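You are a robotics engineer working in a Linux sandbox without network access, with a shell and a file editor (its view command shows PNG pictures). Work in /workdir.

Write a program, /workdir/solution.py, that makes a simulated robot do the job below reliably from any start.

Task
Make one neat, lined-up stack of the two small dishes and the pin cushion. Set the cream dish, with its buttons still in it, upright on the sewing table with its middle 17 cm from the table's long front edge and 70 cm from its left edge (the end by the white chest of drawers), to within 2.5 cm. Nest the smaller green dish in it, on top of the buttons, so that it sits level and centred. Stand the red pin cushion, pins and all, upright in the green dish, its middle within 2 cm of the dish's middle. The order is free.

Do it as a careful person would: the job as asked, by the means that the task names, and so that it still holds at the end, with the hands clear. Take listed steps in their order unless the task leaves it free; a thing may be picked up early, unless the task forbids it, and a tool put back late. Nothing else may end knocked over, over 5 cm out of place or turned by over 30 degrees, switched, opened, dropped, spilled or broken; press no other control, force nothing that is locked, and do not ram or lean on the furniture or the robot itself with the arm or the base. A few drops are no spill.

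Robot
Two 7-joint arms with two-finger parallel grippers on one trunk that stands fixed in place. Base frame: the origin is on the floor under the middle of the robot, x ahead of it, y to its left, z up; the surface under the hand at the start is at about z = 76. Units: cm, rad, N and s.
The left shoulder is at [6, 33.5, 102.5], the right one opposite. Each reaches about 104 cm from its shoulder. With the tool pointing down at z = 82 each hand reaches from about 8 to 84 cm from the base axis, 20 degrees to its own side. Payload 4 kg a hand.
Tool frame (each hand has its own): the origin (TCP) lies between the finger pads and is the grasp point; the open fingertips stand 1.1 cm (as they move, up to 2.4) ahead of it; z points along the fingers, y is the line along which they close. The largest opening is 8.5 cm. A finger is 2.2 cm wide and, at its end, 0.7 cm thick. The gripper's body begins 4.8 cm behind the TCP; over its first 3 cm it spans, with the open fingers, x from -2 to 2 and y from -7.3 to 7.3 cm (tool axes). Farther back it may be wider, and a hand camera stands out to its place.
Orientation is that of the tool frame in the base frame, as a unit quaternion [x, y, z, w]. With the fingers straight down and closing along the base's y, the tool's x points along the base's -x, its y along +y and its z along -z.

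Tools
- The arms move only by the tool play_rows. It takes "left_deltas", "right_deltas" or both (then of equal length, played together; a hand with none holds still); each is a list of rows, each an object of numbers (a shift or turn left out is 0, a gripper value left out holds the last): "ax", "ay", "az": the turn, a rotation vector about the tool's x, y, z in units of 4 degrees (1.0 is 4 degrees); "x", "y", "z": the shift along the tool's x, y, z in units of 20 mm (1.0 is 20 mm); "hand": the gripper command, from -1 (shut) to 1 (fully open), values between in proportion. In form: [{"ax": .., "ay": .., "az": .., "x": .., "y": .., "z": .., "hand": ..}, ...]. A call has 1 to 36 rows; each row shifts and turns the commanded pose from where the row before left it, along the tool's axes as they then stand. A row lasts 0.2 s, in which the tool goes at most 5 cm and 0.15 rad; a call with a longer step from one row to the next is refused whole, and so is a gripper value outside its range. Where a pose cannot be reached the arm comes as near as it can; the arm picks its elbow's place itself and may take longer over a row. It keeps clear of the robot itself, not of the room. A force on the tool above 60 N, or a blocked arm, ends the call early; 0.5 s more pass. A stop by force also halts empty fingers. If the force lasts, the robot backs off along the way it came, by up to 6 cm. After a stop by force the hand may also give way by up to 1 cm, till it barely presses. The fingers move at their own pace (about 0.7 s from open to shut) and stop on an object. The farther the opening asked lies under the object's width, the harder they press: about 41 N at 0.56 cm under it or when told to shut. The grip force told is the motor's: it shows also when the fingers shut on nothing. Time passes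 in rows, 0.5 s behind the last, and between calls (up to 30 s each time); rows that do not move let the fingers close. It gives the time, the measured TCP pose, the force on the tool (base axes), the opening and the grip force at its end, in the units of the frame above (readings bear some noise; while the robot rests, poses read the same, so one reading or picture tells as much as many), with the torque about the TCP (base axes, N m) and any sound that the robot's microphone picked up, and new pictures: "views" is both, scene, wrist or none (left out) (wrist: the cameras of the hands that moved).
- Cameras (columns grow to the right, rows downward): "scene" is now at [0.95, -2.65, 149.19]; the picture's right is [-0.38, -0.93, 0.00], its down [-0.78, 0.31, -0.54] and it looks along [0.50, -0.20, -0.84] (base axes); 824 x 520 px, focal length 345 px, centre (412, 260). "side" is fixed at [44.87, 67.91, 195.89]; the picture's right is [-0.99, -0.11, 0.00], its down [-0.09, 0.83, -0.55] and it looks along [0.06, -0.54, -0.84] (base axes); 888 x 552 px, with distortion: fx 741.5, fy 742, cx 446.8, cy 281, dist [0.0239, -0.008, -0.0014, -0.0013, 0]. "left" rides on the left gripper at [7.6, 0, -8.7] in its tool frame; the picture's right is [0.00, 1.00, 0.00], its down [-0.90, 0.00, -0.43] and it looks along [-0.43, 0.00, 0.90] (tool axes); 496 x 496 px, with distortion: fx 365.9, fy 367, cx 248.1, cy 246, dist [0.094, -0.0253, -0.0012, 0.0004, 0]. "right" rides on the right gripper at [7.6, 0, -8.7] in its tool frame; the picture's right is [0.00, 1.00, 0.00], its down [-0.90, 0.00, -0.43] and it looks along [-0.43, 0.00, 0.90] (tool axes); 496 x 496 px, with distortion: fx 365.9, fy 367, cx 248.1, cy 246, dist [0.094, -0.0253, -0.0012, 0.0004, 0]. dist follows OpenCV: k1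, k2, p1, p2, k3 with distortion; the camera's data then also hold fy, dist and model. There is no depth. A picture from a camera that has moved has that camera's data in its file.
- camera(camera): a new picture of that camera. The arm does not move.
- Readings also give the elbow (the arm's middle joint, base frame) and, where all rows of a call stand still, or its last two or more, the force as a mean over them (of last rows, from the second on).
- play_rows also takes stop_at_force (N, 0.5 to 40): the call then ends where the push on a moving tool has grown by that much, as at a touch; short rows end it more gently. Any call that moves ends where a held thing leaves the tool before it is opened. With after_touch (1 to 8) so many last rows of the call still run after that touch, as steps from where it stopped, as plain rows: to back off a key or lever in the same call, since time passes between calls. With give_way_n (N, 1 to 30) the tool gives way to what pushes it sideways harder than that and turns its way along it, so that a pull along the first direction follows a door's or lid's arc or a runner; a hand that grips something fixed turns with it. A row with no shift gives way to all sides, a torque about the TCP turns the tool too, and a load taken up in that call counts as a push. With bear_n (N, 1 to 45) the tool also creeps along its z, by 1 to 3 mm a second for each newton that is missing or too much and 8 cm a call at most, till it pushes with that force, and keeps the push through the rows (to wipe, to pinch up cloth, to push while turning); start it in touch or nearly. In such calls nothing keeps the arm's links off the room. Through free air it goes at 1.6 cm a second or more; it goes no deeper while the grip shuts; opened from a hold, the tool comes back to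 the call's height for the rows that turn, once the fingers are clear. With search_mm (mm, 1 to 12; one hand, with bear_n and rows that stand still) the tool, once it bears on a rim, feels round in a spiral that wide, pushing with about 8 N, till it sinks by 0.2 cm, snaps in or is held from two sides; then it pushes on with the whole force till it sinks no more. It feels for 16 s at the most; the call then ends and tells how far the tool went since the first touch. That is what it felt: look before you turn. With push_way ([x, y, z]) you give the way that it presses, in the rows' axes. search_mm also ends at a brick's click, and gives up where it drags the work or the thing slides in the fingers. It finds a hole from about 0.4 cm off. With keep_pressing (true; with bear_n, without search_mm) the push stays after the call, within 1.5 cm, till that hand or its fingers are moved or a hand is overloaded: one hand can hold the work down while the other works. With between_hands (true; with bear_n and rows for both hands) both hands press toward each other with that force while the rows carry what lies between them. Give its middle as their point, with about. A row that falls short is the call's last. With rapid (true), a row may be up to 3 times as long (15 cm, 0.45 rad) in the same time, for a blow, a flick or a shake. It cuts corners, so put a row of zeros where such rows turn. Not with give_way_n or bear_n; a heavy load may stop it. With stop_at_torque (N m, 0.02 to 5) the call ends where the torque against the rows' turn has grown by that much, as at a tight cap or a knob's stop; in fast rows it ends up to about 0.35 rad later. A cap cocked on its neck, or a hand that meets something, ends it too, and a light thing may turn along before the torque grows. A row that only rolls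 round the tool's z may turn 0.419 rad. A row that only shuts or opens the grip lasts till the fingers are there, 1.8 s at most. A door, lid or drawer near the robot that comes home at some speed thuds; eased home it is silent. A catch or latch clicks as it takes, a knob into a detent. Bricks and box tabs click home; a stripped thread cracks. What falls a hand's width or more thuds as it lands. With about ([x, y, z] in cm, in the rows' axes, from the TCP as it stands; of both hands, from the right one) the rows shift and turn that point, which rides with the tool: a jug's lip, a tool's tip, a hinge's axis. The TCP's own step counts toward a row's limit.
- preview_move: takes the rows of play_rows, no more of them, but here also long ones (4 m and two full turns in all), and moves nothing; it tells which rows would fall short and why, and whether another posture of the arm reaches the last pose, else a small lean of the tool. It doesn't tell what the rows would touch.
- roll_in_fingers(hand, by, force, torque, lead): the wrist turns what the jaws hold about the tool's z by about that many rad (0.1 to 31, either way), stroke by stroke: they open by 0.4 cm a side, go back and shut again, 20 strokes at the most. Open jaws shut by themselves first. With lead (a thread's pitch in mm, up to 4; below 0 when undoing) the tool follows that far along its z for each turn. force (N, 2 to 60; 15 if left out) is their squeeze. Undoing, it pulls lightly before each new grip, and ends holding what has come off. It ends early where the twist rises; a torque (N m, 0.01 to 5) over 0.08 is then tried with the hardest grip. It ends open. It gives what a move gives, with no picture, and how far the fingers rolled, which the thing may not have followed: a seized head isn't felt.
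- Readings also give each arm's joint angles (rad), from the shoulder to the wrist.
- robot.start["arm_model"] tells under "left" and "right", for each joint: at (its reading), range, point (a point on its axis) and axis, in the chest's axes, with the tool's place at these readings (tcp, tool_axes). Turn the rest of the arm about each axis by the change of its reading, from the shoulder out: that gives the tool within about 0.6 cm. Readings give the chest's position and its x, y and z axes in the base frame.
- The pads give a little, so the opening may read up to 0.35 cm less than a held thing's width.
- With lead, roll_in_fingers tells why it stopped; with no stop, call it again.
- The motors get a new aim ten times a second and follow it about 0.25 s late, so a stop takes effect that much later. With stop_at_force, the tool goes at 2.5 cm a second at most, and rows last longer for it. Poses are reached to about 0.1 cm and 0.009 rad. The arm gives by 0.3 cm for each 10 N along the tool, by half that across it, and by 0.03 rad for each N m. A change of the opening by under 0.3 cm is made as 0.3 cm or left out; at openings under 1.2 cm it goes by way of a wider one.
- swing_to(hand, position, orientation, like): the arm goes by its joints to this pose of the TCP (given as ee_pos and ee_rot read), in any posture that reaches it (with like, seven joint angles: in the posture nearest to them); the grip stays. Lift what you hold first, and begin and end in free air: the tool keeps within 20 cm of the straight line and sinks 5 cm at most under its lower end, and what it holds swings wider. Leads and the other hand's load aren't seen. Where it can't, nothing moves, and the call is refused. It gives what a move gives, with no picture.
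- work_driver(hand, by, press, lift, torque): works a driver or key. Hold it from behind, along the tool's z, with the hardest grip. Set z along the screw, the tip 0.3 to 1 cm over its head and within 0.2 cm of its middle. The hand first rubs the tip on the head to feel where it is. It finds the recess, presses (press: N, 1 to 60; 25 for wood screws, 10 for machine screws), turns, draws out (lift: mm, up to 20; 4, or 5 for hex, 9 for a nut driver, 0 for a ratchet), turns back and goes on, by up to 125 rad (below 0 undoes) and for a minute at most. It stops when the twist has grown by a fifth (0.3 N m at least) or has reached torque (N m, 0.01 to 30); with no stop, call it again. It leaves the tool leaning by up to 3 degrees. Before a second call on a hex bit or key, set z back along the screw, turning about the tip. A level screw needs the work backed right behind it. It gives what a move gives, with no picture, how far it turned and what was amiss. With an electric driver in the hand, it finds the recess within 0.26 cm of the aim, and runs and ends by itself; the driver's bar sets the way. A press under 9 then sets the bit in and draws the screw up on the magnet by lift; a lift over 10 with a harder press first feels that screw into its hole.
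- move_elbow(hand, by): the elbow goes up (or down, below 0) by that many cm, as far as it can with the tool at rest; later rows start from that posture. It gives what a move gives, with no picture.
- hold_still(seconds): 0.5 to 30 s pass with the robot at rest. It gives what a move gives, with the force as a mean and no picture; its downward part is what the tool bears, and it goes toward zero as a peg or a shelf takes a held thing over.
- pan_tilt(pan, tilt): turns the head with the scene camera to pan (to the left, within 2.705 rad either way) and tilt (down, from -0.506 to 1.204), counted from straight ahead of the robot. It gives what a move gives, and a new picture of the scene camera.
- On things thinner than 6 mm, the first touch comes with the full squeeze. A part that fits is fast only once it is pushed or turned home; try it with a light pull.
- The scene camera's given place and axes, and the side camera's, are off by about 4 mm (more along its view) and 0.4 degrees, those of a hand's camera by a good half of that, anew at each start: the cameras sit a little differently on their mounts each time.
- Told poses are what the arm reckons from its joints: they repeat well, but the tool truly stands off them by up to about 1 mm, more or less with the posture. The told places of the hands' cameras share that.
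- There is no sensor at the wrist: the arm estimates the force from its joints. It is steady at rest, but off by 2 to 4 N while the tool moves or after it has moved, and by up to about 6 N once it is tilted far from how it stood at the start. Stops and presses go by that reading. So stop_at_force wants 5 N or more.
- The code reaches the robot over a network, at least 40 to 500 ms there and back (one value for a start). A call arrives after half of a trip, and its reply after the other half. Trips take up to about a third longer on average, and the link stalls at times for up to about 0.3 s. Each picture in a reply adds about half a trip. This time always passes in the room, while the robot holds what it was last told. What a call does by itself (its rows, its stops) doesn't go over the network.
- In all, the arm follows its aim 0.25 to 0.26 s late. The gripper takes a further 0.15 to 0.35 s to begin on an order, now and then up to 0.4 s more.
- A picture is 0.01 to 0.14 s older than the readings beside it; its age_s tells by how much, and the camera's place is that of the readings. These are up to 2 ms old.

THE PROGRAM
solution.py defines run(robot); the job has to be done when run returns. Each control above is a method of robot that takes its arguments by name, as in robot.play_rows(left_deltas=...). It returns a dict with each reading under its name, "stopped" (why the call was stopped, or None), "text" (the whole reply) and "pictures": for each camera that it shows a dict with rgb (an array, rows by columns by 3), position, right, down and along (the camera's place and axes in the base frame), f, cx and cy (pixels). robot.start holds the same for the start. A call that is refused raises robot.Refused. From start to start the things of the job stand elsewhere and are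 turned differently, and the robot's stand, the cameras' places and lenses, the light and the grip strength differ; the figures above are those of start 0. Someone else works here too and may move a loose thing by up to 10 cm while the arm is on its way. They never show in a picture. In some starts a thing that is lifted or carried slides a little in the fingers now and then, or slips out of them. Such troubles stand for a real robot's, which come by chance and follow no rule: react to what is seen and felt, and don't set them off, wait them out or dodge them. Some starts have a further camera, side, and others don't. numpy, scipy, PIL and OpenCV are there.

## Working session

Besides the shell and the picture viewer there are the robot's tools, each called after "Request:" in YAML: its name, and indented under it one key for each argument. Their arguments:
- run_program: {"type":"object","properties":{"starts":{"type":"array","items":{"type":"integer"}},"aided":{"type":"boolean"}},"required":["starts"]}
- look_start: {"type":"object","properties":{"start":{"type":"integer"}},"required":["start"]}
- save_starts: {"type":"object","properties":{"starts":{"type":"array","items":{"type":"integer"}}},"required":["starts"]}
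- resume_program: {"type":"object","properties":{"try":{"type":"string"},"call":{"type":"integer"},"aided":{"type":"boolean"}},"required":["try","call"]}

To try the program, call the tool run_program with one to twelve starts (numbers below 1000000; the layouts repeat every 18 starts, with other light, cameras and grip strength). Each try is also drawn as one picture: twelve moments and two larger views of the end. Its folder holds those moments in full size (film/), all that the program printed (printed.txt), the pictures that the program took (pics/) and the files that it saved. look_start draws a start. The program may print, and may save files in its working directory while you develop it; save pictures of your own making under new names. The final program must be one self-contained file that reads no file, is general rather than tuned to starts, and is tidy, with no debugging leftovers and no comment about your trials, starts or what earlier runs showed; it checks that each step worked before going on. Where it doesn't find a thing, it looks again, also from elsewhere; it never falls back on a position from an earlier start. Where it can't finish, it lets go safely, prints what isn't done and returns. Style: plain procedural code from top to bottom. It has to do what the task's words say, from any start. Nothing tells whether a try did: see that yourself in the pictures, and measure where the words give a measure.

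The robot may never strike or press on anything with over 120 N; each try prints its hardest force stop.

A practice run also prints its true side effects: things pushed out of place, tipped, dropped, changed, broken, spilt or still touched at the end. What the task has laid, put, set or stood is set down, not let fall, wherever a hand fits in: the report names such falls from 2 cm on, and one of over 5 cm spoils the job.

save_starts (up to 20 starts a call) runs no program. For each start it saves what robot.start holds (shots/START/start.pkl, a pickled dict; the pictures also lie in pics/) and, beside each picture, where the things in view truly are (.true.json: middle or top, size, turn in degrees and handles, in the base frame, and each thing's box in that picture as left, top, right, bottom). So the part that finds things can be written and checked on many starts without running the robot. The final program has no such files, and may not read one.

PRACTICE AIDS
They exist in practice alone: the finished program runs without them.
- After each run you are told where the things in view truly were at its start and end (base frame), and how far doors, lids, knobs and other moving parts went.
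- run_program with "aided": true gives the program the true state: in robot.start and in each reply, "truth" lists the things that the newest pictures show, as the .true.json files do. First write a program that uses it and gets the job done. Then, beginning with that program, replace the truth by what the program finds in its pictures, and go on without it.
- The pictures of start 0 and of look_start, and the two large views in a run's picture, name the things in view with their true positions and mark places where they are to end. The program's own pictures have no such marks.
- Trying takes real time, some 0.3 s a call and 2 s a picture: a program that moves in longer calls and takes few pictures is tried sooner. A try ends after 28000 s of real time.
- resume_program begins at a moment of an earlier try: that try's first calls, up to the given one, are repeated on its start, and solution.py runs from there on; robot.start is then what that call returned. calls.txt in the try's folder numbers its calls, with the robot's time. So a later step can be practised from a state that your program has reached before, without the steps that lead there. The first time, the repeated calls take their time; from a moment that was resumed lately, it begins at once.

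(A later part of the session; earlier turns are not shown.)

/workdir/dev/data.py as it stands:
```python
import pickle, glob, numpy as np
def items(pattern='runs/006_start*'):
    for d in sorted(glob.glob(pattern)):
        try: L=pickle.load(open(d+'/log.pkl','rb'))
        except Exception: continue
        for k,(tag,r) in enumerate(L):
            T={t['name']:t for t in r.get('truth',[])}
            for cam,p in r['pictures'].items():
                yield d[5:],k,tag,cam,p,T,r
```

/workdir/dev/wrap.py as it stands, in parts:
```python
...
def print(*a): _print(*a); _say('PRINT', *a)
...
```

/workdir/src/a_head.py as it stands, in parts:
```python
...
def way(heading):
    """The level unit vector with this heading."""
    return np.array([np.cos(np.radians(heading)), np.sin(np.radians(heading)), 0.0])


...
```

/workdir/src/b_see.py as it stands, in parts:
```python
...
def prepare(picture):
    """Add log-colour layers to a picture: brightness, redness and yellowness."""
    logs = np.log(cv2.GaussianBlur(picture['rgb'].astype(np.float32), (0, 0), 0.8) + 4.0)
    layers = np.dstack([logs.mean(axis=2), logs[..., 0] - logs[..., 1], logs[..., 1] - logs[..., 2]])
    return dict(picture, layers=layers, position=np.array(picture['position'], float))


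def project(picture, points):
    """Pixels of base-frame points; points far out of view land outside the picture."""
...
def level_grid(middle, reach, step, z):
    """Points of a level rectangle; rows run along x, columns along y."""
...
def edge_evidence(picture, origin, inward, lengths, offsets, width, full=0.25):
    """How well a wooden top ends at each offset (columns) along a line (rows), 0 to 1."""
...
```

```bash
cd /workdir; cat src/e_take.py src/f_job.py; cat mk.sh dev/wrap.py
```

```text
# ---------------------------------------------------------------- taking and carrying

def grasp_pose(thing, pose, heading):
    """The tool's pose for pinching a dish's near wall, or for taking the cushion under its pins."""
    slope = turn_onto(UP, pose['normal'])
    rotation = slope @ aim(thing['lean'], heading, thing['roll'])
    along = rotation[:, 2]
    if thing is CUSHION:
        return pose['centre'] + 0.35 * UP - 0.7 * along, rotation
    tip = pose['centre'] - (thing['radius'] - 0.1) * slope @ way(heading) + thing['depth'] * along
    outer_tip = tip[2] - (thing['gap'] / 2 + 0.7) * np.hypot(along[0], along[1])
    too_low = max(0.0, TABLE_Z + 0.2 - outer_tip)
    return tip - (TIP - too_low / along[2]) * along, rotation


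def choose_heading(thing, pose, wanted, stack=None):
    """The heading nearest to the wanted one that the arm reaches, with the fingers clear of the stack."""
    for heading in sorted(np.arange(-45.0, 126.0, 5.0) * -SIDE[thing['hand']], key=lambda h: abs(h - wanted)):
        position, rotation = grasp_pose(thing, pose, heading)
        needed = CREAM['radius'] + (6.0 if thing is CUSHION else 2.2)
        clear = stack is None or all(apart(position - back * way(heading), stack) > needed for back in (0.0, 3.0, 6.0))
        if clear and within_reach(thing['hand'], position, rotation):
            return float(heading)
    raise RuntimeError('the %s is out of reach' % thing['name'])


def in_tool(hand, pose):
    position, rotation = tool_pose(hand)
    return dict(centre=rotation.T @ (pose['centre'] - position), normal=rotation.T @ pose['normal'])


def in_base(hand, grasp):
    position, rotation = tool_pose(hand)
    return dict(centre=position + rotation @ grasp['centre'], normal=rotation @ grasp['normal'])


def holding_pose(thing, grasp, centre, heading):
    """The tool's pose that holds a thing level with its centre at a place."""
    rotation = aim(thing['lean'], heading, thing['roll'])
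    rotation = turn_onto(rotation @ grasp['normal'], UP) @ rotation
    return centre - rotation @ grasp['centre'], rotation


def holds(thing):
    """Do the fingers press on something as wide as this thing?"""
    narrowest, widest = (4.5, 7.6) if thing is CUSHION else (0.3, 1.1)
    return readings[thing['hand'] + '_gripper_force'] > 1.5 and narrowest < readings[thing['hand'] + '_finger_gap'] < widest


def see_grasp(robot, thing, first):
    """How a thing sits in the fingers now, or None if it has left them."""
    hand = thing['hand']
    if not holds(thing):
        return None
    position, rotation = tool_pose(hand)
    view = outline_view(look(robot, hand), position, rotation)
    return follow_slide(thing, first, view, -UP @ rotation, readings[hand + '_finger_gap'])


def slid(grasp, since):
    return float(np.linalg.norm(grasp['centre'] - since['centre']))


def close_in_on_dish(robot, dish, pose, heading):
    """Bring the open fingers astride the wall, looking anew on the way. Give the dish's pose, or None."""
    hand = dish['hand']
    for back, gap, leeway in ((20.0, OPEN, 3.0), (10.0, OPEN, 1.5), (3.5, dish['gap'], 0.4)):
        for _ in range(3):
            position, rotation = grasp_pose(dish, pose, heading)
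            move(robot, hand, position - back * rotation[:, 2], rotation, gap=gap)
            seen = locate_dish(look(robot, hand), dish, pose['centre'], 12.0)
            if seen is None:
                return None
            change, pose = apart(seen['centre'], pose['centre']), settled(dish, seen)
            if change < leeway:
                break
            if back < 10.0 and change > 1.5:
                withdraw(robot, hand, 6.0)
        else:
            return None
    if not move(robot, hand, *grasp_pose(dish, pose, heading), step=0.5, touch=8.0):
        return None
    seen = fit_rim(look(robot, hand), dish, pose['centre'], pose['normal'], widths=(0.5, 0.35, 0.25))
    return pose if seen['share'] > 0.35 and apart(seen['centre'], pose['centre']) < 0.8 else None


def close_in_on_cushion(robot, pose, heading):
    """Slide the open fingers round the cushion, under its pins. Give its pose, or None."""
    swing(robot, 'right', np.array([52.0, -6.0, TABLE_Z + 27.0]), aim(CUSHION['lean'], -20.0, CUSHION['roll']), LOW_GRIP_JOINTS)
    in_dish = base_height(CUSHION, pose) > 1.0
    entry = aim(CUSHION['lean'], heading, 0.0)[:, 2] if in_dish else way(heading)
    for back, up, leeway in ((16.0, 14.0, 3.0), (13.0, 7.0, 1.5), (8.0, 1.0, 0.5)):
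        for _ in range(3):
            position, rotation = grasp_pose(CUSHION, pose, heading)
            move(robot, 'right', position - back * entry + up * UP, rotation, gap=OPEN)
            seen = locate_cushion(look(robot, 'right'), pose['centre'], 12.0, least=0.15)
            if seen is None:
                return None
            change, pose = apart(seen['centre'], pose['centre']), seen
            if change < leeway:
                break
            if change > 2.0:
                shift(robot, 'right', (14.0 - up) * UP)
        else:
            return None
    position, rotation = grasp_pose(CUSHION, pose, heading)
    if not (move(robot, 'right', position - 6.0 * entry, rotation, gap=CUSHION['loose'] if in_dish else OPEN)
            and move(robot, 'right', position, rotation, step=0.5, touch=8.0)):
        return None
    seen = locate_cushion(look(robot, 'right'), pose['centre'], 0.0, least=0.1)
    return pose if seen is not None and apart(seen['centre'], pose['centre']) < 1.2 else None


def close_fingers(robot, thing, pose):
    """Grip a thing. Give its pose in the tool's frame with the first view of it, or None."""
    hand = thing['hand']
    for gap in (6.1, 5.7, 5.3) if thing is CUSHION else (0.0,):
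        grip(robot, hand, gap)
        if readings[hand + '_gripper_force'] > 5.0:
            break
    if not holds(thing):
        return None
    picture = look(robot, hand)
    if thing is not CUSHION:
        # The fingers draw the dish to their middle as they shut.
        seen = fit_rim(picture, thing, pose['centre'], pose['normal'], np.eye(3), widths=(0.6, 0.35, 0.25))
        if seen['share'] > 0.4 and apart(seen['centre'], pose['centre']) < 0.8:
            pose = dict(pose, centre=at_height(seen['centre'], pose['centre'][2]))
    return dict(in_tool(hand, pose), view=outline_view(picture, *tool_pose(hand)))


def take(robot, thing, pose, heading):
    """Grip a thing and lift it. Give how it sits in the fingers, or None with the fingers clear."""
    if thing is CUSHION:
        pose = close_in_on_cushion(robot, pose, heading)
    else:
        pose = close_in_on_dish(robot, thing, pose, heading)
    if pose is None:
        print('The %s is not where it was; looking for it again.' % thing['name'])
        back_off(robot, thing)
        return None
    first, grasp = close_fingers(robot, thing, pose), None
    if first is not None:
        shift(robot, thing['hand'], CLEARANCE * UP, step=0.5)
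        grasp = see_grasp(robot, thing, first)
    if grasp is not None and slid(grasp, first) < 0.7:
        return grasp
    print('The %s is not held well; taking it anew.' % thing['name'])
    if grasp is not None:
        lower(robot, thing, grasp, base_height(thing, pose))
    let_go(robot, thing)
    return None


def carry(robot, thing, grasp, place, base, heading, leg=7.0):
    """Carry a thing level till its base is that high over a place, making up for slides after each leg.

    Give how it sits in the fingers then, or None if it has left them or had to be put down.
    """
    hand = thing['hand']
    start, first_heading = in_base(hand, grasp)['centre'], bearing(tool_pose(hand)[1][:, 2])
    end = at_height(place, TABLE_Z + base + thing['height'])
    legs = int(np.ceil(max(apart(start, end) / leg, abs(heading - first_heading) / 25.0, 1e-3)))
    for done in np.arange(1, legs + 1) / legs:
        centre = at_height(start + done * (end - start), end[2])
        facing = first_heading + done * (heading - first_heading)
        for _ in range(4):
            sunk = end[2] - in_base(hand, grasp)['centre'][2]
            if sunk > 0.5:
                shift(robot, hand, sunk * UP, step=1.0)
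            arrived = holds(thing) and move(robot, hand, *holding_pose(thing, grasp, centre, facing), step=1.5)
            before, grasp = grasp, see_grasp(robot, thing, grasp['first'])
            if grasp is None:
                print('The %s has slipped out; taking it anew.' % thing['name'])
                return None
            if arrived and slid(grasp, before) < 0.4:
                break
        else:
            print('The %s cannot be carried on; putting it down.' % thing['name'])
            lower(robot, thing, grasp, 0.0)
            return None
    return grasp


def lower(robot, thing, grasp, base):
    """Lower a held thing gently till its base is that high, or till it touches."""
    drop = base_height(thing, in_base(thing['hand'], grasp)) - base
    if drop > 0.0:
        shift(robot, thing['hand'], -drop * UP, step=0.3, touch=7.0)


def back_off(robot, thing):
    """Draw the fingers clear of a thing."""
    if thing is CUSHION:
        withdraw(robot, thing['hand'], 6.0, step=0.6)
        withdraw(robot, thing['hand'], 3.0, step=2.0, gap=OPEN)
    else:
        withdraw(robot, thing['hand'], 3.0, step=0.4)
        withdraw(robot, thing['hand'], 5.0, step=2.0)


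def let_go(robot, thing):
    """Open only as far as frees the thing, and back off."""
    grip(robot, thing['hand'], thing['loose'])
    back_off(robot, thing)


# ---------------------------------------------------------------- the steps

def wanted_heading(thing, failures):
    return table['heading'] + thing['headings'][failures // 2 % len(thing['headings'])]


def placing_heading(thing, place, base):
    """Near the robot, a hand works from its own side."""
    pose = dict(centre=at_height(place, TABLE_Z + base + thing['height']), normal=UP)
    return choose_heading(thing, pose, -WORK_HEADING * SIDE[thing['hand']])


def set_cream_dish(robot, cream, goal, failures):
    grasp = take(robot, CREAM, cream, choose_heading(CREAM, cream, wanted_heading(CREAM, failures)))
    if grasp is not None:
        grasp = carry(robot, CREAM, grasp, goal, CLEARANCE, placing_heading(CREAM, goal, 0.0))
        if grasp is not None:
            lower(robot, CREAM, grasp, -0.1)
        let_go(robot, CREAM)
    park(robot, 'left')


def bring_over_stack(robot, thing, grasp, stack, seen_before):
    """Carry a thing low to the stack's side, see if the stack has moved, and go just over its rim to its middle."""
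    over = CREAM['height'] + 1.0
    offset = at_height(in_base(thing['hand'], grasp)['centre'] - stack, 0.0)
    distance = CREAM['radius'] + thing['radius'] + (5.0 if thing is CUSHION else 2.5)
    if np.linalg.norm(offset) > distance:
        grasp = carry(robot, thing, grasp, stack + distance * unit(offset), CLEARANCE, placing_heading(thing, stack, over))
        if grasp is None:
            return None
        seen = glance(look_around(robot, *HEAD_AHEAD), CREAM, stack, 12.0)
        if seen is not None and seen_before is not None and apart(seen['centre'], seen_before['centre']) > 0.6:
            stack = stack + seen['centre'] - seen_before['centre']
    return carry(robot, thing, grasp, stack, over, placing_heading(thing, stack, over), leg=5.0)


def nest_green_dish(robot, stack, failures):
    seen_before = glance(look_around(robot, *HEAD_AHEAD), CREAM, stack, 3.0)
    green = seek(robot, GREEN)
    grasp = take(robot, GREEN, green, choose_heading(GREEN, green, wanted_heading(GREEN, failures), stack))
    if grasp is not None:
        grasp = bring_over_stack(robot, GREEN, grasp, stack, seen_before)
        if grasp is not None:
            # The outer finger does not fit between the walls: the dish slides the last bit as they part.
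            position, rotation = tool_pose('right')
            seated = position[2] - base_height(GREEN, in_base('right', grasp)) + CREAM['floor'] + 0.2
            position = at_height(position + 0.3 * way(bearing(rotation[:, 2])), max(seated, TABLE_Z + CREAM['height'] + 2.35))
            move(robot, 'right', position, rotation, step=0.3, touch=7.0)
        let_go(robot, GREEN)
    park(robot, 'right')


def stand_cushion(robot, stack, cushion, failures):
    """Fetch the cushion from the table or, if it is given, shift it within the green dish."""
    seen_before = glance(look_around(robot, *HEAD_AHEAD), CREAM, stack, 3.0)
    if cushion is None:
        cushion = seek(robot, CUSHION)
        heading = choose_heading(CUSHION, cushion, wanted_heading(CUSHION, failures), stack)
    else:
        heading = placing_heading(CUSHION, cushion['centre'], STACK_FLOOR)
    grasp = take(robot, CUSHION, cushion, heading)
    if grasp is not None:
        held = in_base('right', grasp)['centre']
        if apart(held, stack) > 35.0:
            # Come straight out from beside the machine before turning.
            grasp = carry(robot, CUSHION, grasp, held - 12.0 * way(heading), CLEARANCE, heading)
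        if grasp is not None:
            grasp = bring_over_stack(robot, CUSHION, grasp, stack, seen_before)
        if grasp is not None:
            lower(robot, CUSHION, grasp, STACK_FLOOR)
        let_go(robot, CUSHION)
    park(robot, 'right')


def push(robot, rim, radius, place, tip_z):
    """Push a dish's rim toward a place with two fingers set a little apart."""
    heading = bearing(place - rim)
    gap = 0.8 * radius
    behind = np.sqrt(radius ** 2 - (gap / 2) ** 2) + 1.1
    start = at_height(rim - (behind + 1.5) * way(heading), tip_z + 2.0)
    end = at_height(place - behind * way(heading), tip_z + 2.0)
    for hand in sorted(SIDE, key=lambda name: -SIDE[name] * start[1]):
        for roll in (0.0, 180.0):
            rotation = aim(0.0, heading, roll)
            try:
                swing(robot, hand, start + 20.0 * UP, rotation, PARK_JOINTS)
            except robot.Refused:
                continue
            if (move(robot, hand, start + 7.0 * UP, rotation, gap=gap)
                    and move(robot, hand, start, rotation, step=0.5, touch=8.0)):
                move(robot, hand, end, rotation, step=0.3, touch=12.0)
                shift(robot, hand, -1.5 * way(heading), step=0.5)
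            shift(robot, hand, 12.0 * UP, step=2.0)
            park(robot, hand)
            return
    raise RuntimeError('the stack is out of reach')


def next_step(goal, cream, green, cushion):
    """What has to be done next, or None."""
    if green is not None and (apart(green['centre'], cream['centre']) > 0.8 or angle_between(green['normal'], cream['normal']) > 4.0):
        return 'level the green dish'
    if apart(cream['centre'], goal) > 1.5 or tilt(cream) > 4.0:
        return 'set the cream dish' if green is None and cushion is None else 'line up the stack'
    if green is None:
        return 'nest the green dish'
    if cushion is None or apart(cushion['centre'], green['centre']) > 1.4:
        return 'stand the pin cushion'
    return None


def build_stack(robot):
    """Look at the stack, make one try at the next step, and look again, till all is in place."""
    park(robot, 'left')
    park(robot, 'right')
    goal = find_goal(robot)
    tried = []
    while True:
        cream, green, cushion = survey(robot, goal)
        step = next_step(goal, cream, green, cushion)
        if step is None:
            print('Done: the cream dish is %.1f cm from its place, the green dish %.1f cm and the cushion %.1f cm off centre.'
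                  % (apart(cream['centre'], goal), apart(green['centre'], cream['centre']), apart(cushion['centre'], green['centre'])))
            return
        failures = tried.count(step)
        if failures == ATTEMPTS:
            raise RuntimeError('could not %s' % step)
        tried.append(step)
        if step == 'set the cream dish':
            set_cream_dish(robot, cream, goal, failures)
        elif step == 'nest the green dish':
            nest_green_dish(robot, cream['centre'], failures)
        elif step == 'stand the pin cushion':
            stand_cushion(robot, green['centre'], cushion, failures)
        elif step == 'level the green dish':
            push(robot, green['centre'], GREEN['radius'], cream['centre'], TABLE_Z + CREAM['height'] + 0.3)
        else:
            push(robot, cream['centre'], CREAM['radius'], goal, TABLE_Z + CREAM['height'] - 0.8)


def run(robot):
    keep(robot.start)
    build_stack(robot)
#!/bin/sh
# ./mk.sh [extra dev files]  -> solution.py
cat src/*.py "$@" > solution.py && python -m py_compile solution.py && rm -rf __pycache__ && wc -l solution.py


# ---- development trace
import sys as _sys, traceback as _tb, pickle as _pk
_T = open('trace.txt', 'w'); _LOG = []
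def _fmt(v):
    if isinstance(v, dict): return '{' + ' '.join('%s=%s' % (k, _fmt(x)) for k, x in v.items() if k in ('centre', 'normal', 'share', 'score')) + '}' if 'centre' in v else v.get('name', 'dict')
    if isinstance(v, (tuple, list)): return '(' + ', '.join(_fmt(x) for x in v) + ')'
    if isinstance(v, np.ndarray): return '[' + ' '.join('%.2f' % x for x in v.ravel()) + ']'
    if isinstance(v, (float, np.floating)): return '%.2f' % v
    return str(v)
def _say(*a): _T.write(' '.join(map(str, a)) + '\n'); _T.flush()
def _who(): return '>'.join(f.name for f in _tb.extract_stack() if f.name in globals() and f.name[0] != '_' and f.name not in ('run', 'keep', 'build_stack', 'move', 'shift', 'look', 'withdraw'))
class _Proxy:
    def __init__(s, robot): s._r = robot; s.start = robot.start; s.Refused = robot.Refused; s.n = 0
    def __getattr__(s, name):
        def _call(**k):
            try: r = getattr(s._r, name)(**k)
            except s.Refused as e:
                _say('REFUSED', name, _who(), e); raise
            s.n += 1
            if name == 'camera':
                _LOG.append(('%d %s' % (s.n, _who()), r)); _say(s.n, 'pic#%d' % (len(_LOG) - 1), k['camera'], *[('T:%s %s t%s' % (t['name'], t['centre'], t['tilt'])) for t in r.get('truth', []) if t['name'] in ('button dish', 'pin dish', 'pin cushion')])
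            elif name != 'pan_tilt':
                h = k.get('hand') or ('left' if 'left_deltas' in k else 'right')
                _say(s.n, r['clock'], _who(), h[0], r[h + '_ee_pos'], 'F', r[h + '_contact_force'], 'gap', r[h + '_finger_gap'], r[h + '_gripper_force'], 'q', [round(x, 1) for x in r[h + '_joint angles']], str(r['stopped'] or '')[:90])
            return r
        return _call
def _spy(name):
    f = globals()[name]
    def _g(*a, **k):
        r = f(*a, **k)
        if name != 'move': _say('     ', name, '->', _fmt(r))
        elif not r: _say('      NOT ARRIVED, wanted', _fmt(a[2]))
        return r
    globals()[name] = _g
for _n in 'move find_corner find_edge find_goal seek locate_dish locate_cushion see_grasp choose_heading see_stack next_step close_fingers'.split():
    if _n in globals(): _spy(_n)
_run, _print = run, print
def print(*a): _print(*a); _say('PRINT', *a)
def run(robot):
    try: _run(_Proxy(robot))
    except Exception: _say(_tb.format_exc()); _print(_tb.format_exc()[-600:])
    _pk.dump([('start', robot.start)] + _LOG, open('log.pkl', 'wb'))
```

```bash
cd /workdir; ls runs runs/008_start7; cut -c1-220 runs/008_start7/trace.txt | head -60; cat dev/load.py dev/sp.py; ls shots
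```

```text
runs:
002_start0
003_start0
004_start0
005_start5
006_start1
006_start2
006_start3
006_start4
006_start6
006_start7
007_start7
008_start7

runs/008_start7:
calls.txt
film
film.png
log.pkl
pics
printed.txt
solution.py
trace.txt
1 3.4 park>swing l [27.97, 50.02, 108.01] F [1.5, 0.4, -0.4] gap 8.52 0.1 q [-0.7, -0.1, -0.0, 1.8, -0.0, 1.4, 2.2] 
2 6.0 park>swing r [27.96, -49.95, 108.06] F [0.7, -0.5, -0.9] gap 8.52 0.1 q [-0.6, -0.1, 0.0, 1.8, 0.0, 1.4, 2.2] 
4 pic#0 scene T:button dish [74.9, 26.1, 77.8] t0 T:pin dish [69.5, -7.8, 77.1] t0 T:pin cushion [81.4, -18.5, 78.3] t0
      find_corner -> ([19.55 75.48 76.00], 0.50)
5 10.4 find_goal>look_down_at l [33.58, 63.72, 99.95] F [0.1, 1.2, 0.6] gap 8.52 0.0 q [-0.7, 0.3, 0.1, 1.7, -0.0, 1.2, 2.5] 
6 pic#1 left T:button dish [74.9, 26.1, 77.8] t0 T:pin dish [69.5, -7.8, 77.1] t0 T:pin cushion [81.4, -18.5, 78.3] t0
7 12.4 find_goal>look_down_at l [33.64, 55.79, 99.7] F [-0.4, 0.8, 0.7] gap 8.52 0.1 q [-0.6, 0.2, 0.1, 1.8, -0.0, 1.1, 2.3] 
8 pic#2 left T:button dish [74.9, 26.1, 77.8] t0 T:pin dish [69.5, -7.8, 77.1] t0 T:pin cushion [81.4, -18.5, 78.3] t0
      find_edge -> [33.56 75.07 76.00]
9 15.3 find_goal>look_down_at l [34.11, 19.61, 99.85] F [-0.8, 3.0, 0.7] gap 8.52 0.0 q [0.0, 0.1, -0.4, 1.9, 0.0, 1.1, 1.1] 
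10 pic#3 left T:button dish [74.9, 26.1, 77.8] t0 T:pin dish [69.5, -7.8, 77.1] t0 T:pin cushion [81.4, -18.5, 78.3] t0
11 16.9 find_goal>look_down_at l [25.96, 19.74, 99.81] F [1.5, 0.5, 1.0] gap 8.52 0.2 q [0.1, -0.1, -0.5, 2.1, -0.1, 1.1, 1.1] 
12 pic#4 left T:button dish [74.9, 26.1, 77.8] t0 T:pin dish [69.5, -7.8, 77.1] t0 T:pin cushion [81.4, -18.5, 78.3] t0
      find_edge -> [19.18 22.48 76.00]
13 21.2 find_goal>park>swing l [28.03, 50.06, 108.02] F [-0.1, -0.7, -0.7] gap 8.52 0.0 q [-0.6, -0.1, 0.1, 1.8, 0.0, 1.4, 2.2] 
      find_goal -> [36.34 5.09 76.00]
15 pic#5 scene T:button dish [74.9, 26.1, 77.8] t0 T:pin dish [69.5, -7.8, 77.1] t0 T:pin cushion [81.4, -18.5, 78.3] t0
      seek -> {centre=[73.97 27.01 79.60] normal=[0.00 0.00 1.00] share=0.96}
      next_step -> set the cream dish
      choose_heading -> -10.00
16 25.7 set_cream_dish>take>close_in_on_dish l [60.41, 29.34, 98.26] F [-0.3, 1.4, 0.1] gap 8.52 0.1 q [-0.1, 0.4, -0.2, 1.7, 0.0, 0.7, 1.7] 
17 pic#6 left T:button dish [74.9, 26.1, 77.8] t0 T:pin dish [69.5, -7.8, 77.1] t0 T:pin cushion [81.4, -18.5, 78.3] t0
      locate_dish -> {centre=[74.49 26.03 79.93] normal=[-0.02 0.00 1.00] share=1.00}
18 27.1 set_cream_dish>take>close_in_on_dish l [64.9, 27.8, 89.02] F [-1.0, 0.5, -0.2] gap 8.52 0.0 q [-0.0, 0.6, -0.2, 1.7, 0.1, 0.5, 1.6] 
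19 pic#7 left T:button dish [74.9, 26.1, 77.8] t0 T:pin dish [69.5, -7.8, 77.1] t0 T:pin cushion [81.4, -18.5, 78.3] t0
      locate_dish -> {centre=[74.53 26.06 79.85] normal=[-0.00 0.00 1.00] share=1.00}
20 28.9 set_cream_dish>take>close_in_on_dish l [67.22, 27.35, 83.02] F [0.5, 0.8, 0.2] gap 2.25 0.0 q [-0.0, 0.7, -0.1, 1.7, 0.1, 0.4, 1.6] 
21 pic#8 left T:button dish [74.9, 26.1, 77.8] t0 T:pin dish [69.5, -7.8, 77.1] t0 T:pin cushion [81.4, -18.5, 78.3] t0
      locate_dish -> {centre=[74.66 26.08 79.80] normal=[-0.00 -0.00 1.00] share=0.89}
22 31.6 set_cream_dish>take>close_in_on_dish l [68.87, 27.17, 79.79] F [-0.4, -0.5, 1.3] gap 2.25 0.0 q [-0.0, 0.8, -0.1, 1.6, 0.1, 0.3, 1.6] 
23 pic#9 left T:button dish [74.9, 26.1, 77.8] t0 T:pin dish [69.5, -7.8, 77.1] t0 T:pin cushion [81.4, -18.5, 78.3] t0
24 33.2 set_cream_dish>take>close_fingers>grip l [68.97, 27.14, 79.92] F [1.1, -0.4, 3.0] gap 0.63 40.9 q [-0.0, 0.8, -0.1, 1.6, 0.1, 0.3, 1.6] 
25 pic#10 left T:button dish [74.7, 26.1, 77.8] t0 T:pin dish [69.5, -7.8, 77.1] t0 T:pin cushion [81.4, -18.5, 78.3] t0
      close_fingers -> {centre=[0.08 -4.98 2.52] normal=[0.00 -0.40 -0.92]}
26 35.2 set_cream_dish>take l [68.88, 27.13, 82.45] F [0.0, 0.7, -2.8] gap 0.63 41.4 q [-0.0, 0.8, -0.1, 1.6, 0.1, 0.4, 1.6] 
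27 pic#11 left T:button dish [74.6, 26.1, 80.3] t1 T:pin dish [69.5, -7.8, 77.1] t0 T:pin cushion [81.4, -18.5, 78.3] t0
      see_grasp -> {centre=[0.08 -4.98 2.67] normal=[0.00 -0.40 -0.92] score=0.87}
      choose_heading -> -85.00
28 36.9 set_cream_dish>carry l [63.72, 25.14, 82.59] F [0.3, -0.8, -2.1] gap 0.63 41.5 q [-0.1, 0.7, -0.3, 1.8, 0.2, 0.3, 1.7] 
29 pic#12 left T:button dish [69.2, 23.0, 80.4] t1 T:pin dish [69.5, -7.8, 77.1] t0 T:pin cushion [81.4, -18.5, 78.3] t0
      see_grasp -> {centre=[0.09 -4.99 2.67] normal=[0.00 -0.40 -0.92] score=0.77}
30 38.6 set_cream_dish>carry l [58.82, 23.2, 82.67] F [0.0, -0.2, -1.8] gap 0.63 41.3 q [-0.2, 0.7, -0.4, 1.9, 0.3, 0.2, 1.8] 
31 pic#13 left T:button dish [63.8, 20.1, 80.6] t1 T:pin dish [69.5, -7.8, 77.1] t0 T:pin cushion [81.4, -18.5, 78.3] t0
      see_grasp -> {centre=[0.08 -4.98 2.62] normal=[0.00 -0.40 -0.92] score=0.66}
32 40.3 set_cream_dish>carry l [54.09, 20.91, 82.64] F [-0.4, 1.9, -2.7] gap 0.63 41.3 q [-0.3, 0.6, -0.5, 2.0, 0.3, 0.2, 1.9] 
33 pic#14 left T:button dish [58.4, 16.9, 80.5] t0 T:pin dish [69.5, -7.8, 77.1] t0 T:pin cushion [81.4, -18.5, 78.3] t0
      see_grasp -> {centre=[0.08 -4.95 2.97] normal=[0.00 -0.40 -0.92] score=0.69}
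34 42.2 set_cream_dish>carry l [49.19, 18.68, 82.89] F [1.2, 0.0, -1.5] gap 0.63 41.0 q [-0.4, 0.6, -0.7, 2.1, 0.4, 0.2, 2.0] 
35 pic#15 left T:button dish [52.7, 14.0, 80.8] t1 T:pin dish [69.5, -7.8, 77.1] t0 T:pin cushion [81.4, -18.5, 78.3] t0
      see_grasp -> {centre=[0.08 -4.98 2.67] normal=[0.00 -0.40 -0.92] score=0.72}
36 43.9 set_cream_dish>carry l [44.83, 16.18, 82.72] F [-0.7, -0.4, -1.4] gap 0.63 41.4 q [-0.3, 0.6, -0.7, 2.2, 0.3, 0.2, 2.1] 
37 pic#16 left T:button dish [47.4, 10.9, 80.6] t1 T:pin dish [69.5, -7.8, 77.1] t0 T:pin cushion [81.4, -18.5, 78.3] t0
      see_grasp -> {centre=[0.13 -4.98 2.62] normal=[0.00 -0.40 -0.92] score=0.77}
38 45.6 set_cream_dish>carry l [40.35, 13.55, 82.63] F [0.1, -0.5, -1.5] gap 0.63 41.6 q [-0.3, 0.6, -0.8, 2.2, 0.4, 0.2, 2.2] 
39 pic#17 left T:button dish [41.9, 7.9, 80.5] t0 T:pin dish [69.5, -7.8, 77.1] t0 T:pin cushion [81.4, -18.5, 78.3] t0
      see_grasp -> {centre=[0.14 -4.98 2.72] normal=[0.00 -0.40 -0.92] score=0.77}
40 47.3 set_cream_dish>carry l [36.03, 10.69, 82.66] F [0.2, 0.4, -0.2] gap 0.63 41.3 q [-0.3, 0.6, -0.8, 2.3, 0.4, 0.2, 2.2] 
41 pic#18 left T:button dish [36.5, 4.8, 80.5] t0 T:pin dish [69.5, -7.8, 77.1] t0 T:pin cushion [81.4, -18.5, 78.3] t0
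      see_grasp -> {centre=[0.14 -4.98 2.72] normal=[0.00 -0.40 -0.92] score=0.76}
42 50.0 set_cream_dish>lower l [36.04, 10.7, 79.98] F [-0.3, 0.7, -0.2] gap 0.63 41.2 q [-0.2, 0.7, -0.7, 2.3, 0.5, 0.1, 2.2] 
import sys, glob
sys.path.insert(0,'/workdir/dev')
from data import items
for _f in sorted(glob.glob('/workdir/src/[abc]_*.py')): exec(open(_f).read())
np.set_printoptions(precision=2, suppress=True, linewidth=200)
"""sp.py OUT cols width run pic# ... : montage with true rims drawn (if truth)"""
exec(open('/workdir/dev/load.py').read())
import pickle
out,cols,w=sys.argv[1],int(sys.argv[2]),int(sys.argv[3]); ims=[]
for a in sys.argv[4:]:
    if not a.isdigit(): L=pickle.load(open('/workdir/runs/'+a+'/log.pkl','rb'))[1:]; continue
    tag,r=L[int(a)]; p=list(r['pictures'].values())[0]
    im=(255*(p['rgb'][:,:,::-1]/255.)**.75).astype(np.uint8)
    im=cv2.resize(im,None,fx=w/im.shape[1],fy=w/im.shape[1],interpolation=cv2.INTER_AREA)
    cv2.putText(im,'#'+a+' '+tag[-45:],(4,13),0,0.4,(0,255,255),1); ims.append(im)
h=max(i.shape[0] for i in ims); M=np.zeros(((len(ims)+cols-1)//cols*h,cols*w,3),np.uint8)
for k,im in enumerate(ims): M[k//cols*h:k//cols*h+im.shape[0],k%cols*w:k%cols*w+w]=im
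cv2.imwrite(out,M)
0
1
10
11
12
13
14
15
16
17
2
3
4
5
6
7
8
9
```

```bash
cd /workdir; python dev/sp.py v/a.png 3 496 008_start7 3 4 1 0; cat shots/7/pics/000_scene.true.json | python -c "
import json,sys
d=json.load(sys.stdin)
for t in (d if isinstance(d,list) else d.get('things',d)): print(t)" | cut -c1-250 | head -40
```

```text
{'name': 'button dish', 'centre': [74.9, 26.1, 77.8], 'size': [12.0, 11.7, 3.7], 'yaw': -88.0, 'tilt': 0, 'foot_top_z': [76.0, 79.7], 'box': [104, 191, 165, 240]}
{'name': 'sewing table', 'top': [33.5, -35.0, 76.0], 'size': [100.0, 22.0], 'yaw': -90.0, 'box': [0, 27, 637, 520]}
{'name': 'pin dish', 'centre': [69.5, -7.8, 77.1], 'size': [10.0, 9.8, 2.2], 'yaw': -90.0, 'tilt': 0, 'foot_top_z': [76.0, 78.2], 'box': [277, 167, 322, 202]}
{'name': 'pin cushion', 'centre': [81.4, -18.5, 78.3], 'size': [7.0, 6.6, 4.5], 'yaw': -90.0, 'tilt': 0, 'foot_top_z': [76.0, 80.5], 'box': [319, 122, 342, 148]}
{'name': 'jersey swatch', 'centre': [54.0, 19.4, 76.0], 'corners': [[60.4, 15.3, 76.0], [60.0, 23.8, 76.0], [47.5, 23.5, 76.0], [47.9, 15.0, 76.0]], 'top_z': 76.0, 'own_corners': [[47.5, 23.5, 76.0], [47.9, 15.0, 76.0], [60.4, 15.3, 76.0], [60.0, 23.
{'name': 'fabric offcut', 'centre': [54.5, 27.2, 76.1], 'corners': [[59.3, 26.3, 76.1], [58.8, 28.8, 76.1], [49.7, 28.2, 76.1], [50.1, 25.8, 76.1]], 'top_z': 76.3, 'own_corners': [[49.7, 28.2, 76.1], [50.1, 25.8, 76.1], [59.3, 26.3, 76.1], [58.8, 28.
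{'name': 'fabric offcut', 'centre': [54.4, 31.1, 76.1], 'corners': [[59.0, 31.5, 76.1], [50.0, 33.3, 76.1], [49.8, 30.8, 76.1], [58.8, 29.0, 76.1]], 'top_z': 76.3, 'own_corners': [[50.0, 33.3, 76.1], [49.8, 30.8, 76.1], [58.8, 29.0, 76.1], [59.0, 31.
{'name': 'woven swatch', 'centre': [54.5, 8.4, 76.1], 'corners': [[61.0, 11.9, 76.1], [48.6, 13.3, 76.1], [47.9, 4.9, 76.1], [60.3, 3.5, 76.1]], 'top_z': 76.1, 'own_corners': [[48.6, 13.3, 76.1], [47.9, 4.9, 76.1], [60.3, 3.5, 76.1], [61.0, 11.9, 76.
{'name': 'tailors chalk', 'centre': [65.3, 24.6, 76.3], 'size': [4.1, 3.8, 0.7], 'yaw': -60.0, 'tilt': 0, 'foot_top_z': [76.0, 76.7], 'box': [148, 248, 169, 264]}
{'name': 'tailors chalk', 'centre': [65.3, 18.5, 76.3], 'size': [4.1, 3.8, 0.7], 'yaw': -90.0, 'tilt': 0, 'foot_top_z': [76.0, 76.7], 'box': [177, 236, 198, 253]}
{'name': 'needle air button', 'centre': [69.6, -29.0, 98.3], 'moves': 'slides', 'axis': [1.0, 0.0, 0.0], 'now': -0.0, 'shut_open': [0.0, 0.3]}
{'name': 'foot pressure dial', 'centre': [75.8, -24.3, 101.8], 'handles': [[75.8, -24.2, 101.8]], 'moves': 'turns', 'axis': [0.0, -1.0, 0.0], 'pivot': [75.8, -25.0, 101.8], 'now': -0.0, 'shut_open': [-60.0, 60.0]}
{'name': 'tweezers', 'centre': [63.8, 3.0, 76.4], 'size': [15.0, 0.7, 0.8], 'yaw': -90.0, 'tilt': 0, 'foot_top_z': [76.0, 76.8], 'box': [226, 211, 295, 235]}
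{'name': 'tweezer leg', 'centre': [63.2, 3.8, 76.4], 'moves': 'turns', 'axis': [0.0, 0.0, 1.0], 'pivot': [63.5, 9.5, 76.4], 'now': -0.0, 'shut_open': [0.0, 5.0], 'box': [226, 215, 296, 237]}
{'name': 'button', 'centre': [72.7, 25.3, 76.9], 'size': [2.2, 2.1, 0.4], 'yaw': 112.0, 'tilt': 0, 'foot_top_z': [76.7, 77.1], 'box': [141, 222, 152, 230]}
{'name': 'lint brush', 'centre': [67.1, 6.8, 76.5], 'size': [13.3, 1.4, 0.9], 'yaw': -85.0, 'tilt': 0, 'foot_top_z': [76.0, 76.9], 'box': [209, 204, 270, 231]}
```

View /workdir/v/a.png

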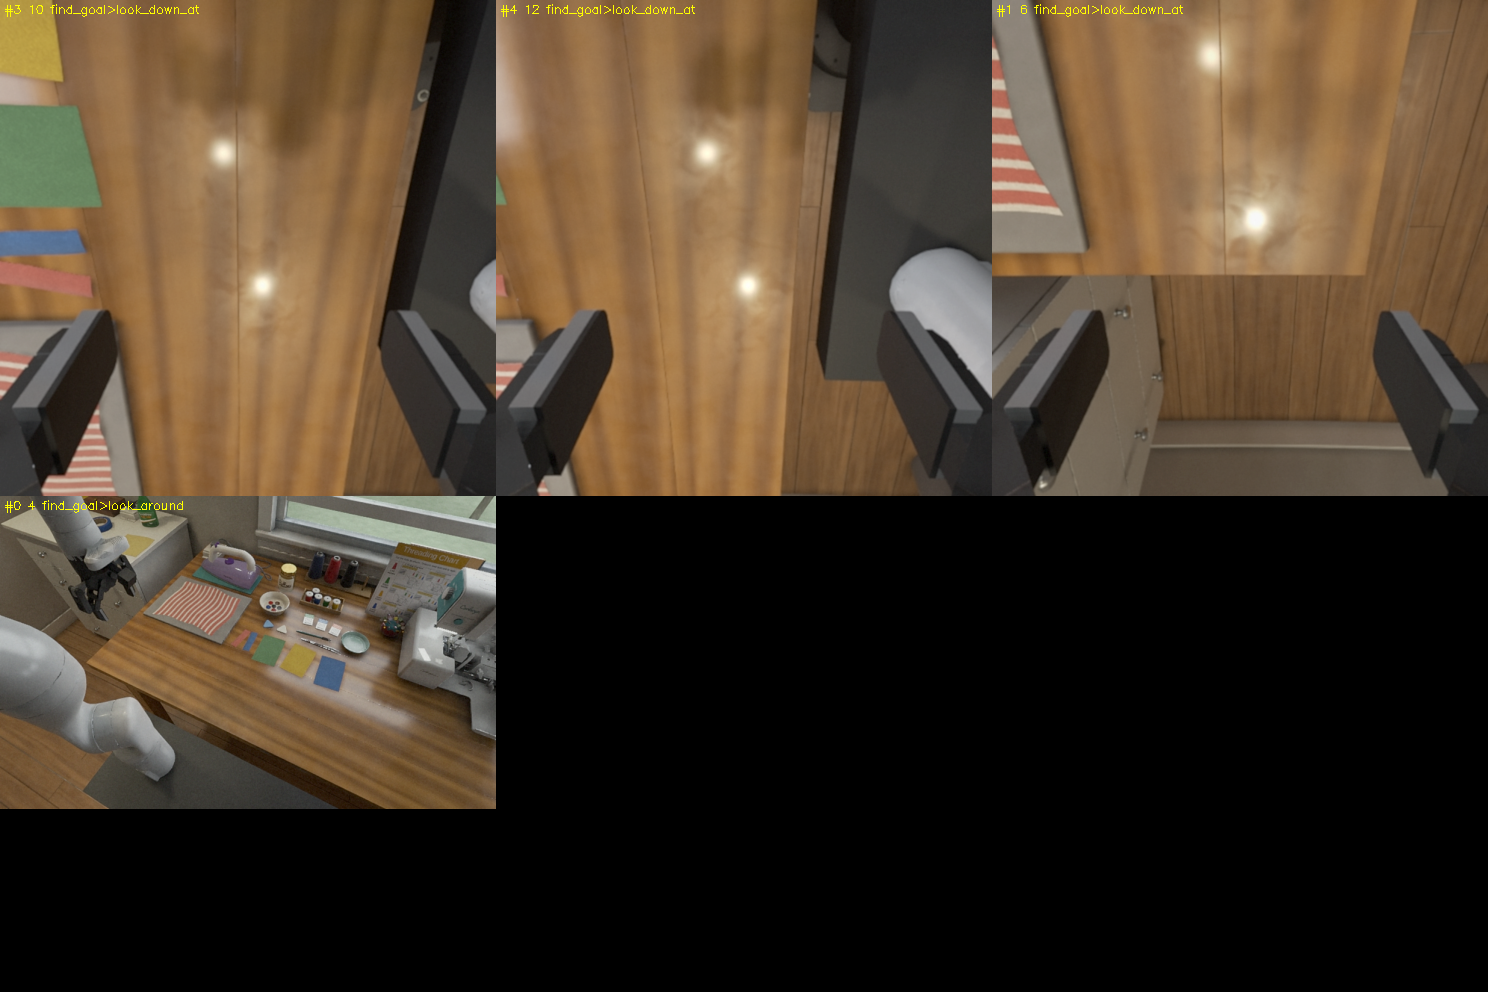

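```bash
cd /workdir; cat > dev/t_edge.py <<'E'
exec(open('/workdir/dev/load.py').read())
import pickle
L=pickle.load(open('/workdir/runs/008_start7/log.pkl','rb'))[1:]
ims=[]
for i in (3,4):
    p=prepare(L[i][1]['pictures']['left']); print(p['position'])
    g=level_grid((21,25),(8,22),0.05,76.0)
    px=project(p,g).astype(np.float32)
    im=cv2.remap(p['rgb'][:,:,::-1].copy(),px,None,cv2.INTER_LINEAR); im=(255*(im/255.)**.7).astype(np.uint8)
    im[160,::8]=(0,255,0); ims.append(im)
    offs=np.arange(-4,4,.05)
    ev=edge_evidence(p,np.array([21,22.,76]),way(0),np.arange(-10,10,.2),offs,.3)
    print(np.round(ev.mean(0)[::4],2))
cv2.imwrite('/workdir/v/a.png',np.vstack(ims))
E
python dev/t_edge.py
```

```text
[ 34.17  12.1  108.59]
[0.05 0.09 0.17 0.39 0.51 0.61 0.55 0.46 0.25 0.21 0.91 0.99 0.95 0.96 0.96 0.21 0.13 0.52 0.76 0.8  0.48 0.07 0.08 0.17 0.29 0.3  0.23 0.15 0.12 0.13 0.16 0.16 0.09 0.03 0.   0.   0.   0.   0.
 0.03]
[ 25.99  12.21 108.53]
[0.87 0.93 0.98 0.98 0.96 0.96 0.96 0.23 0.37 0.11 0.45 0.84 0.14 0.05 0.04 0.08 0.13 0.26 0.65 0.74 0.64 0.16 0.08 0.18 0.32 0.4  0.38 0.29 0.23 0.21 0.22 0.2  0.14 0.07 0.06 0.07 0.08 0.09 0.08
 0.09]
```

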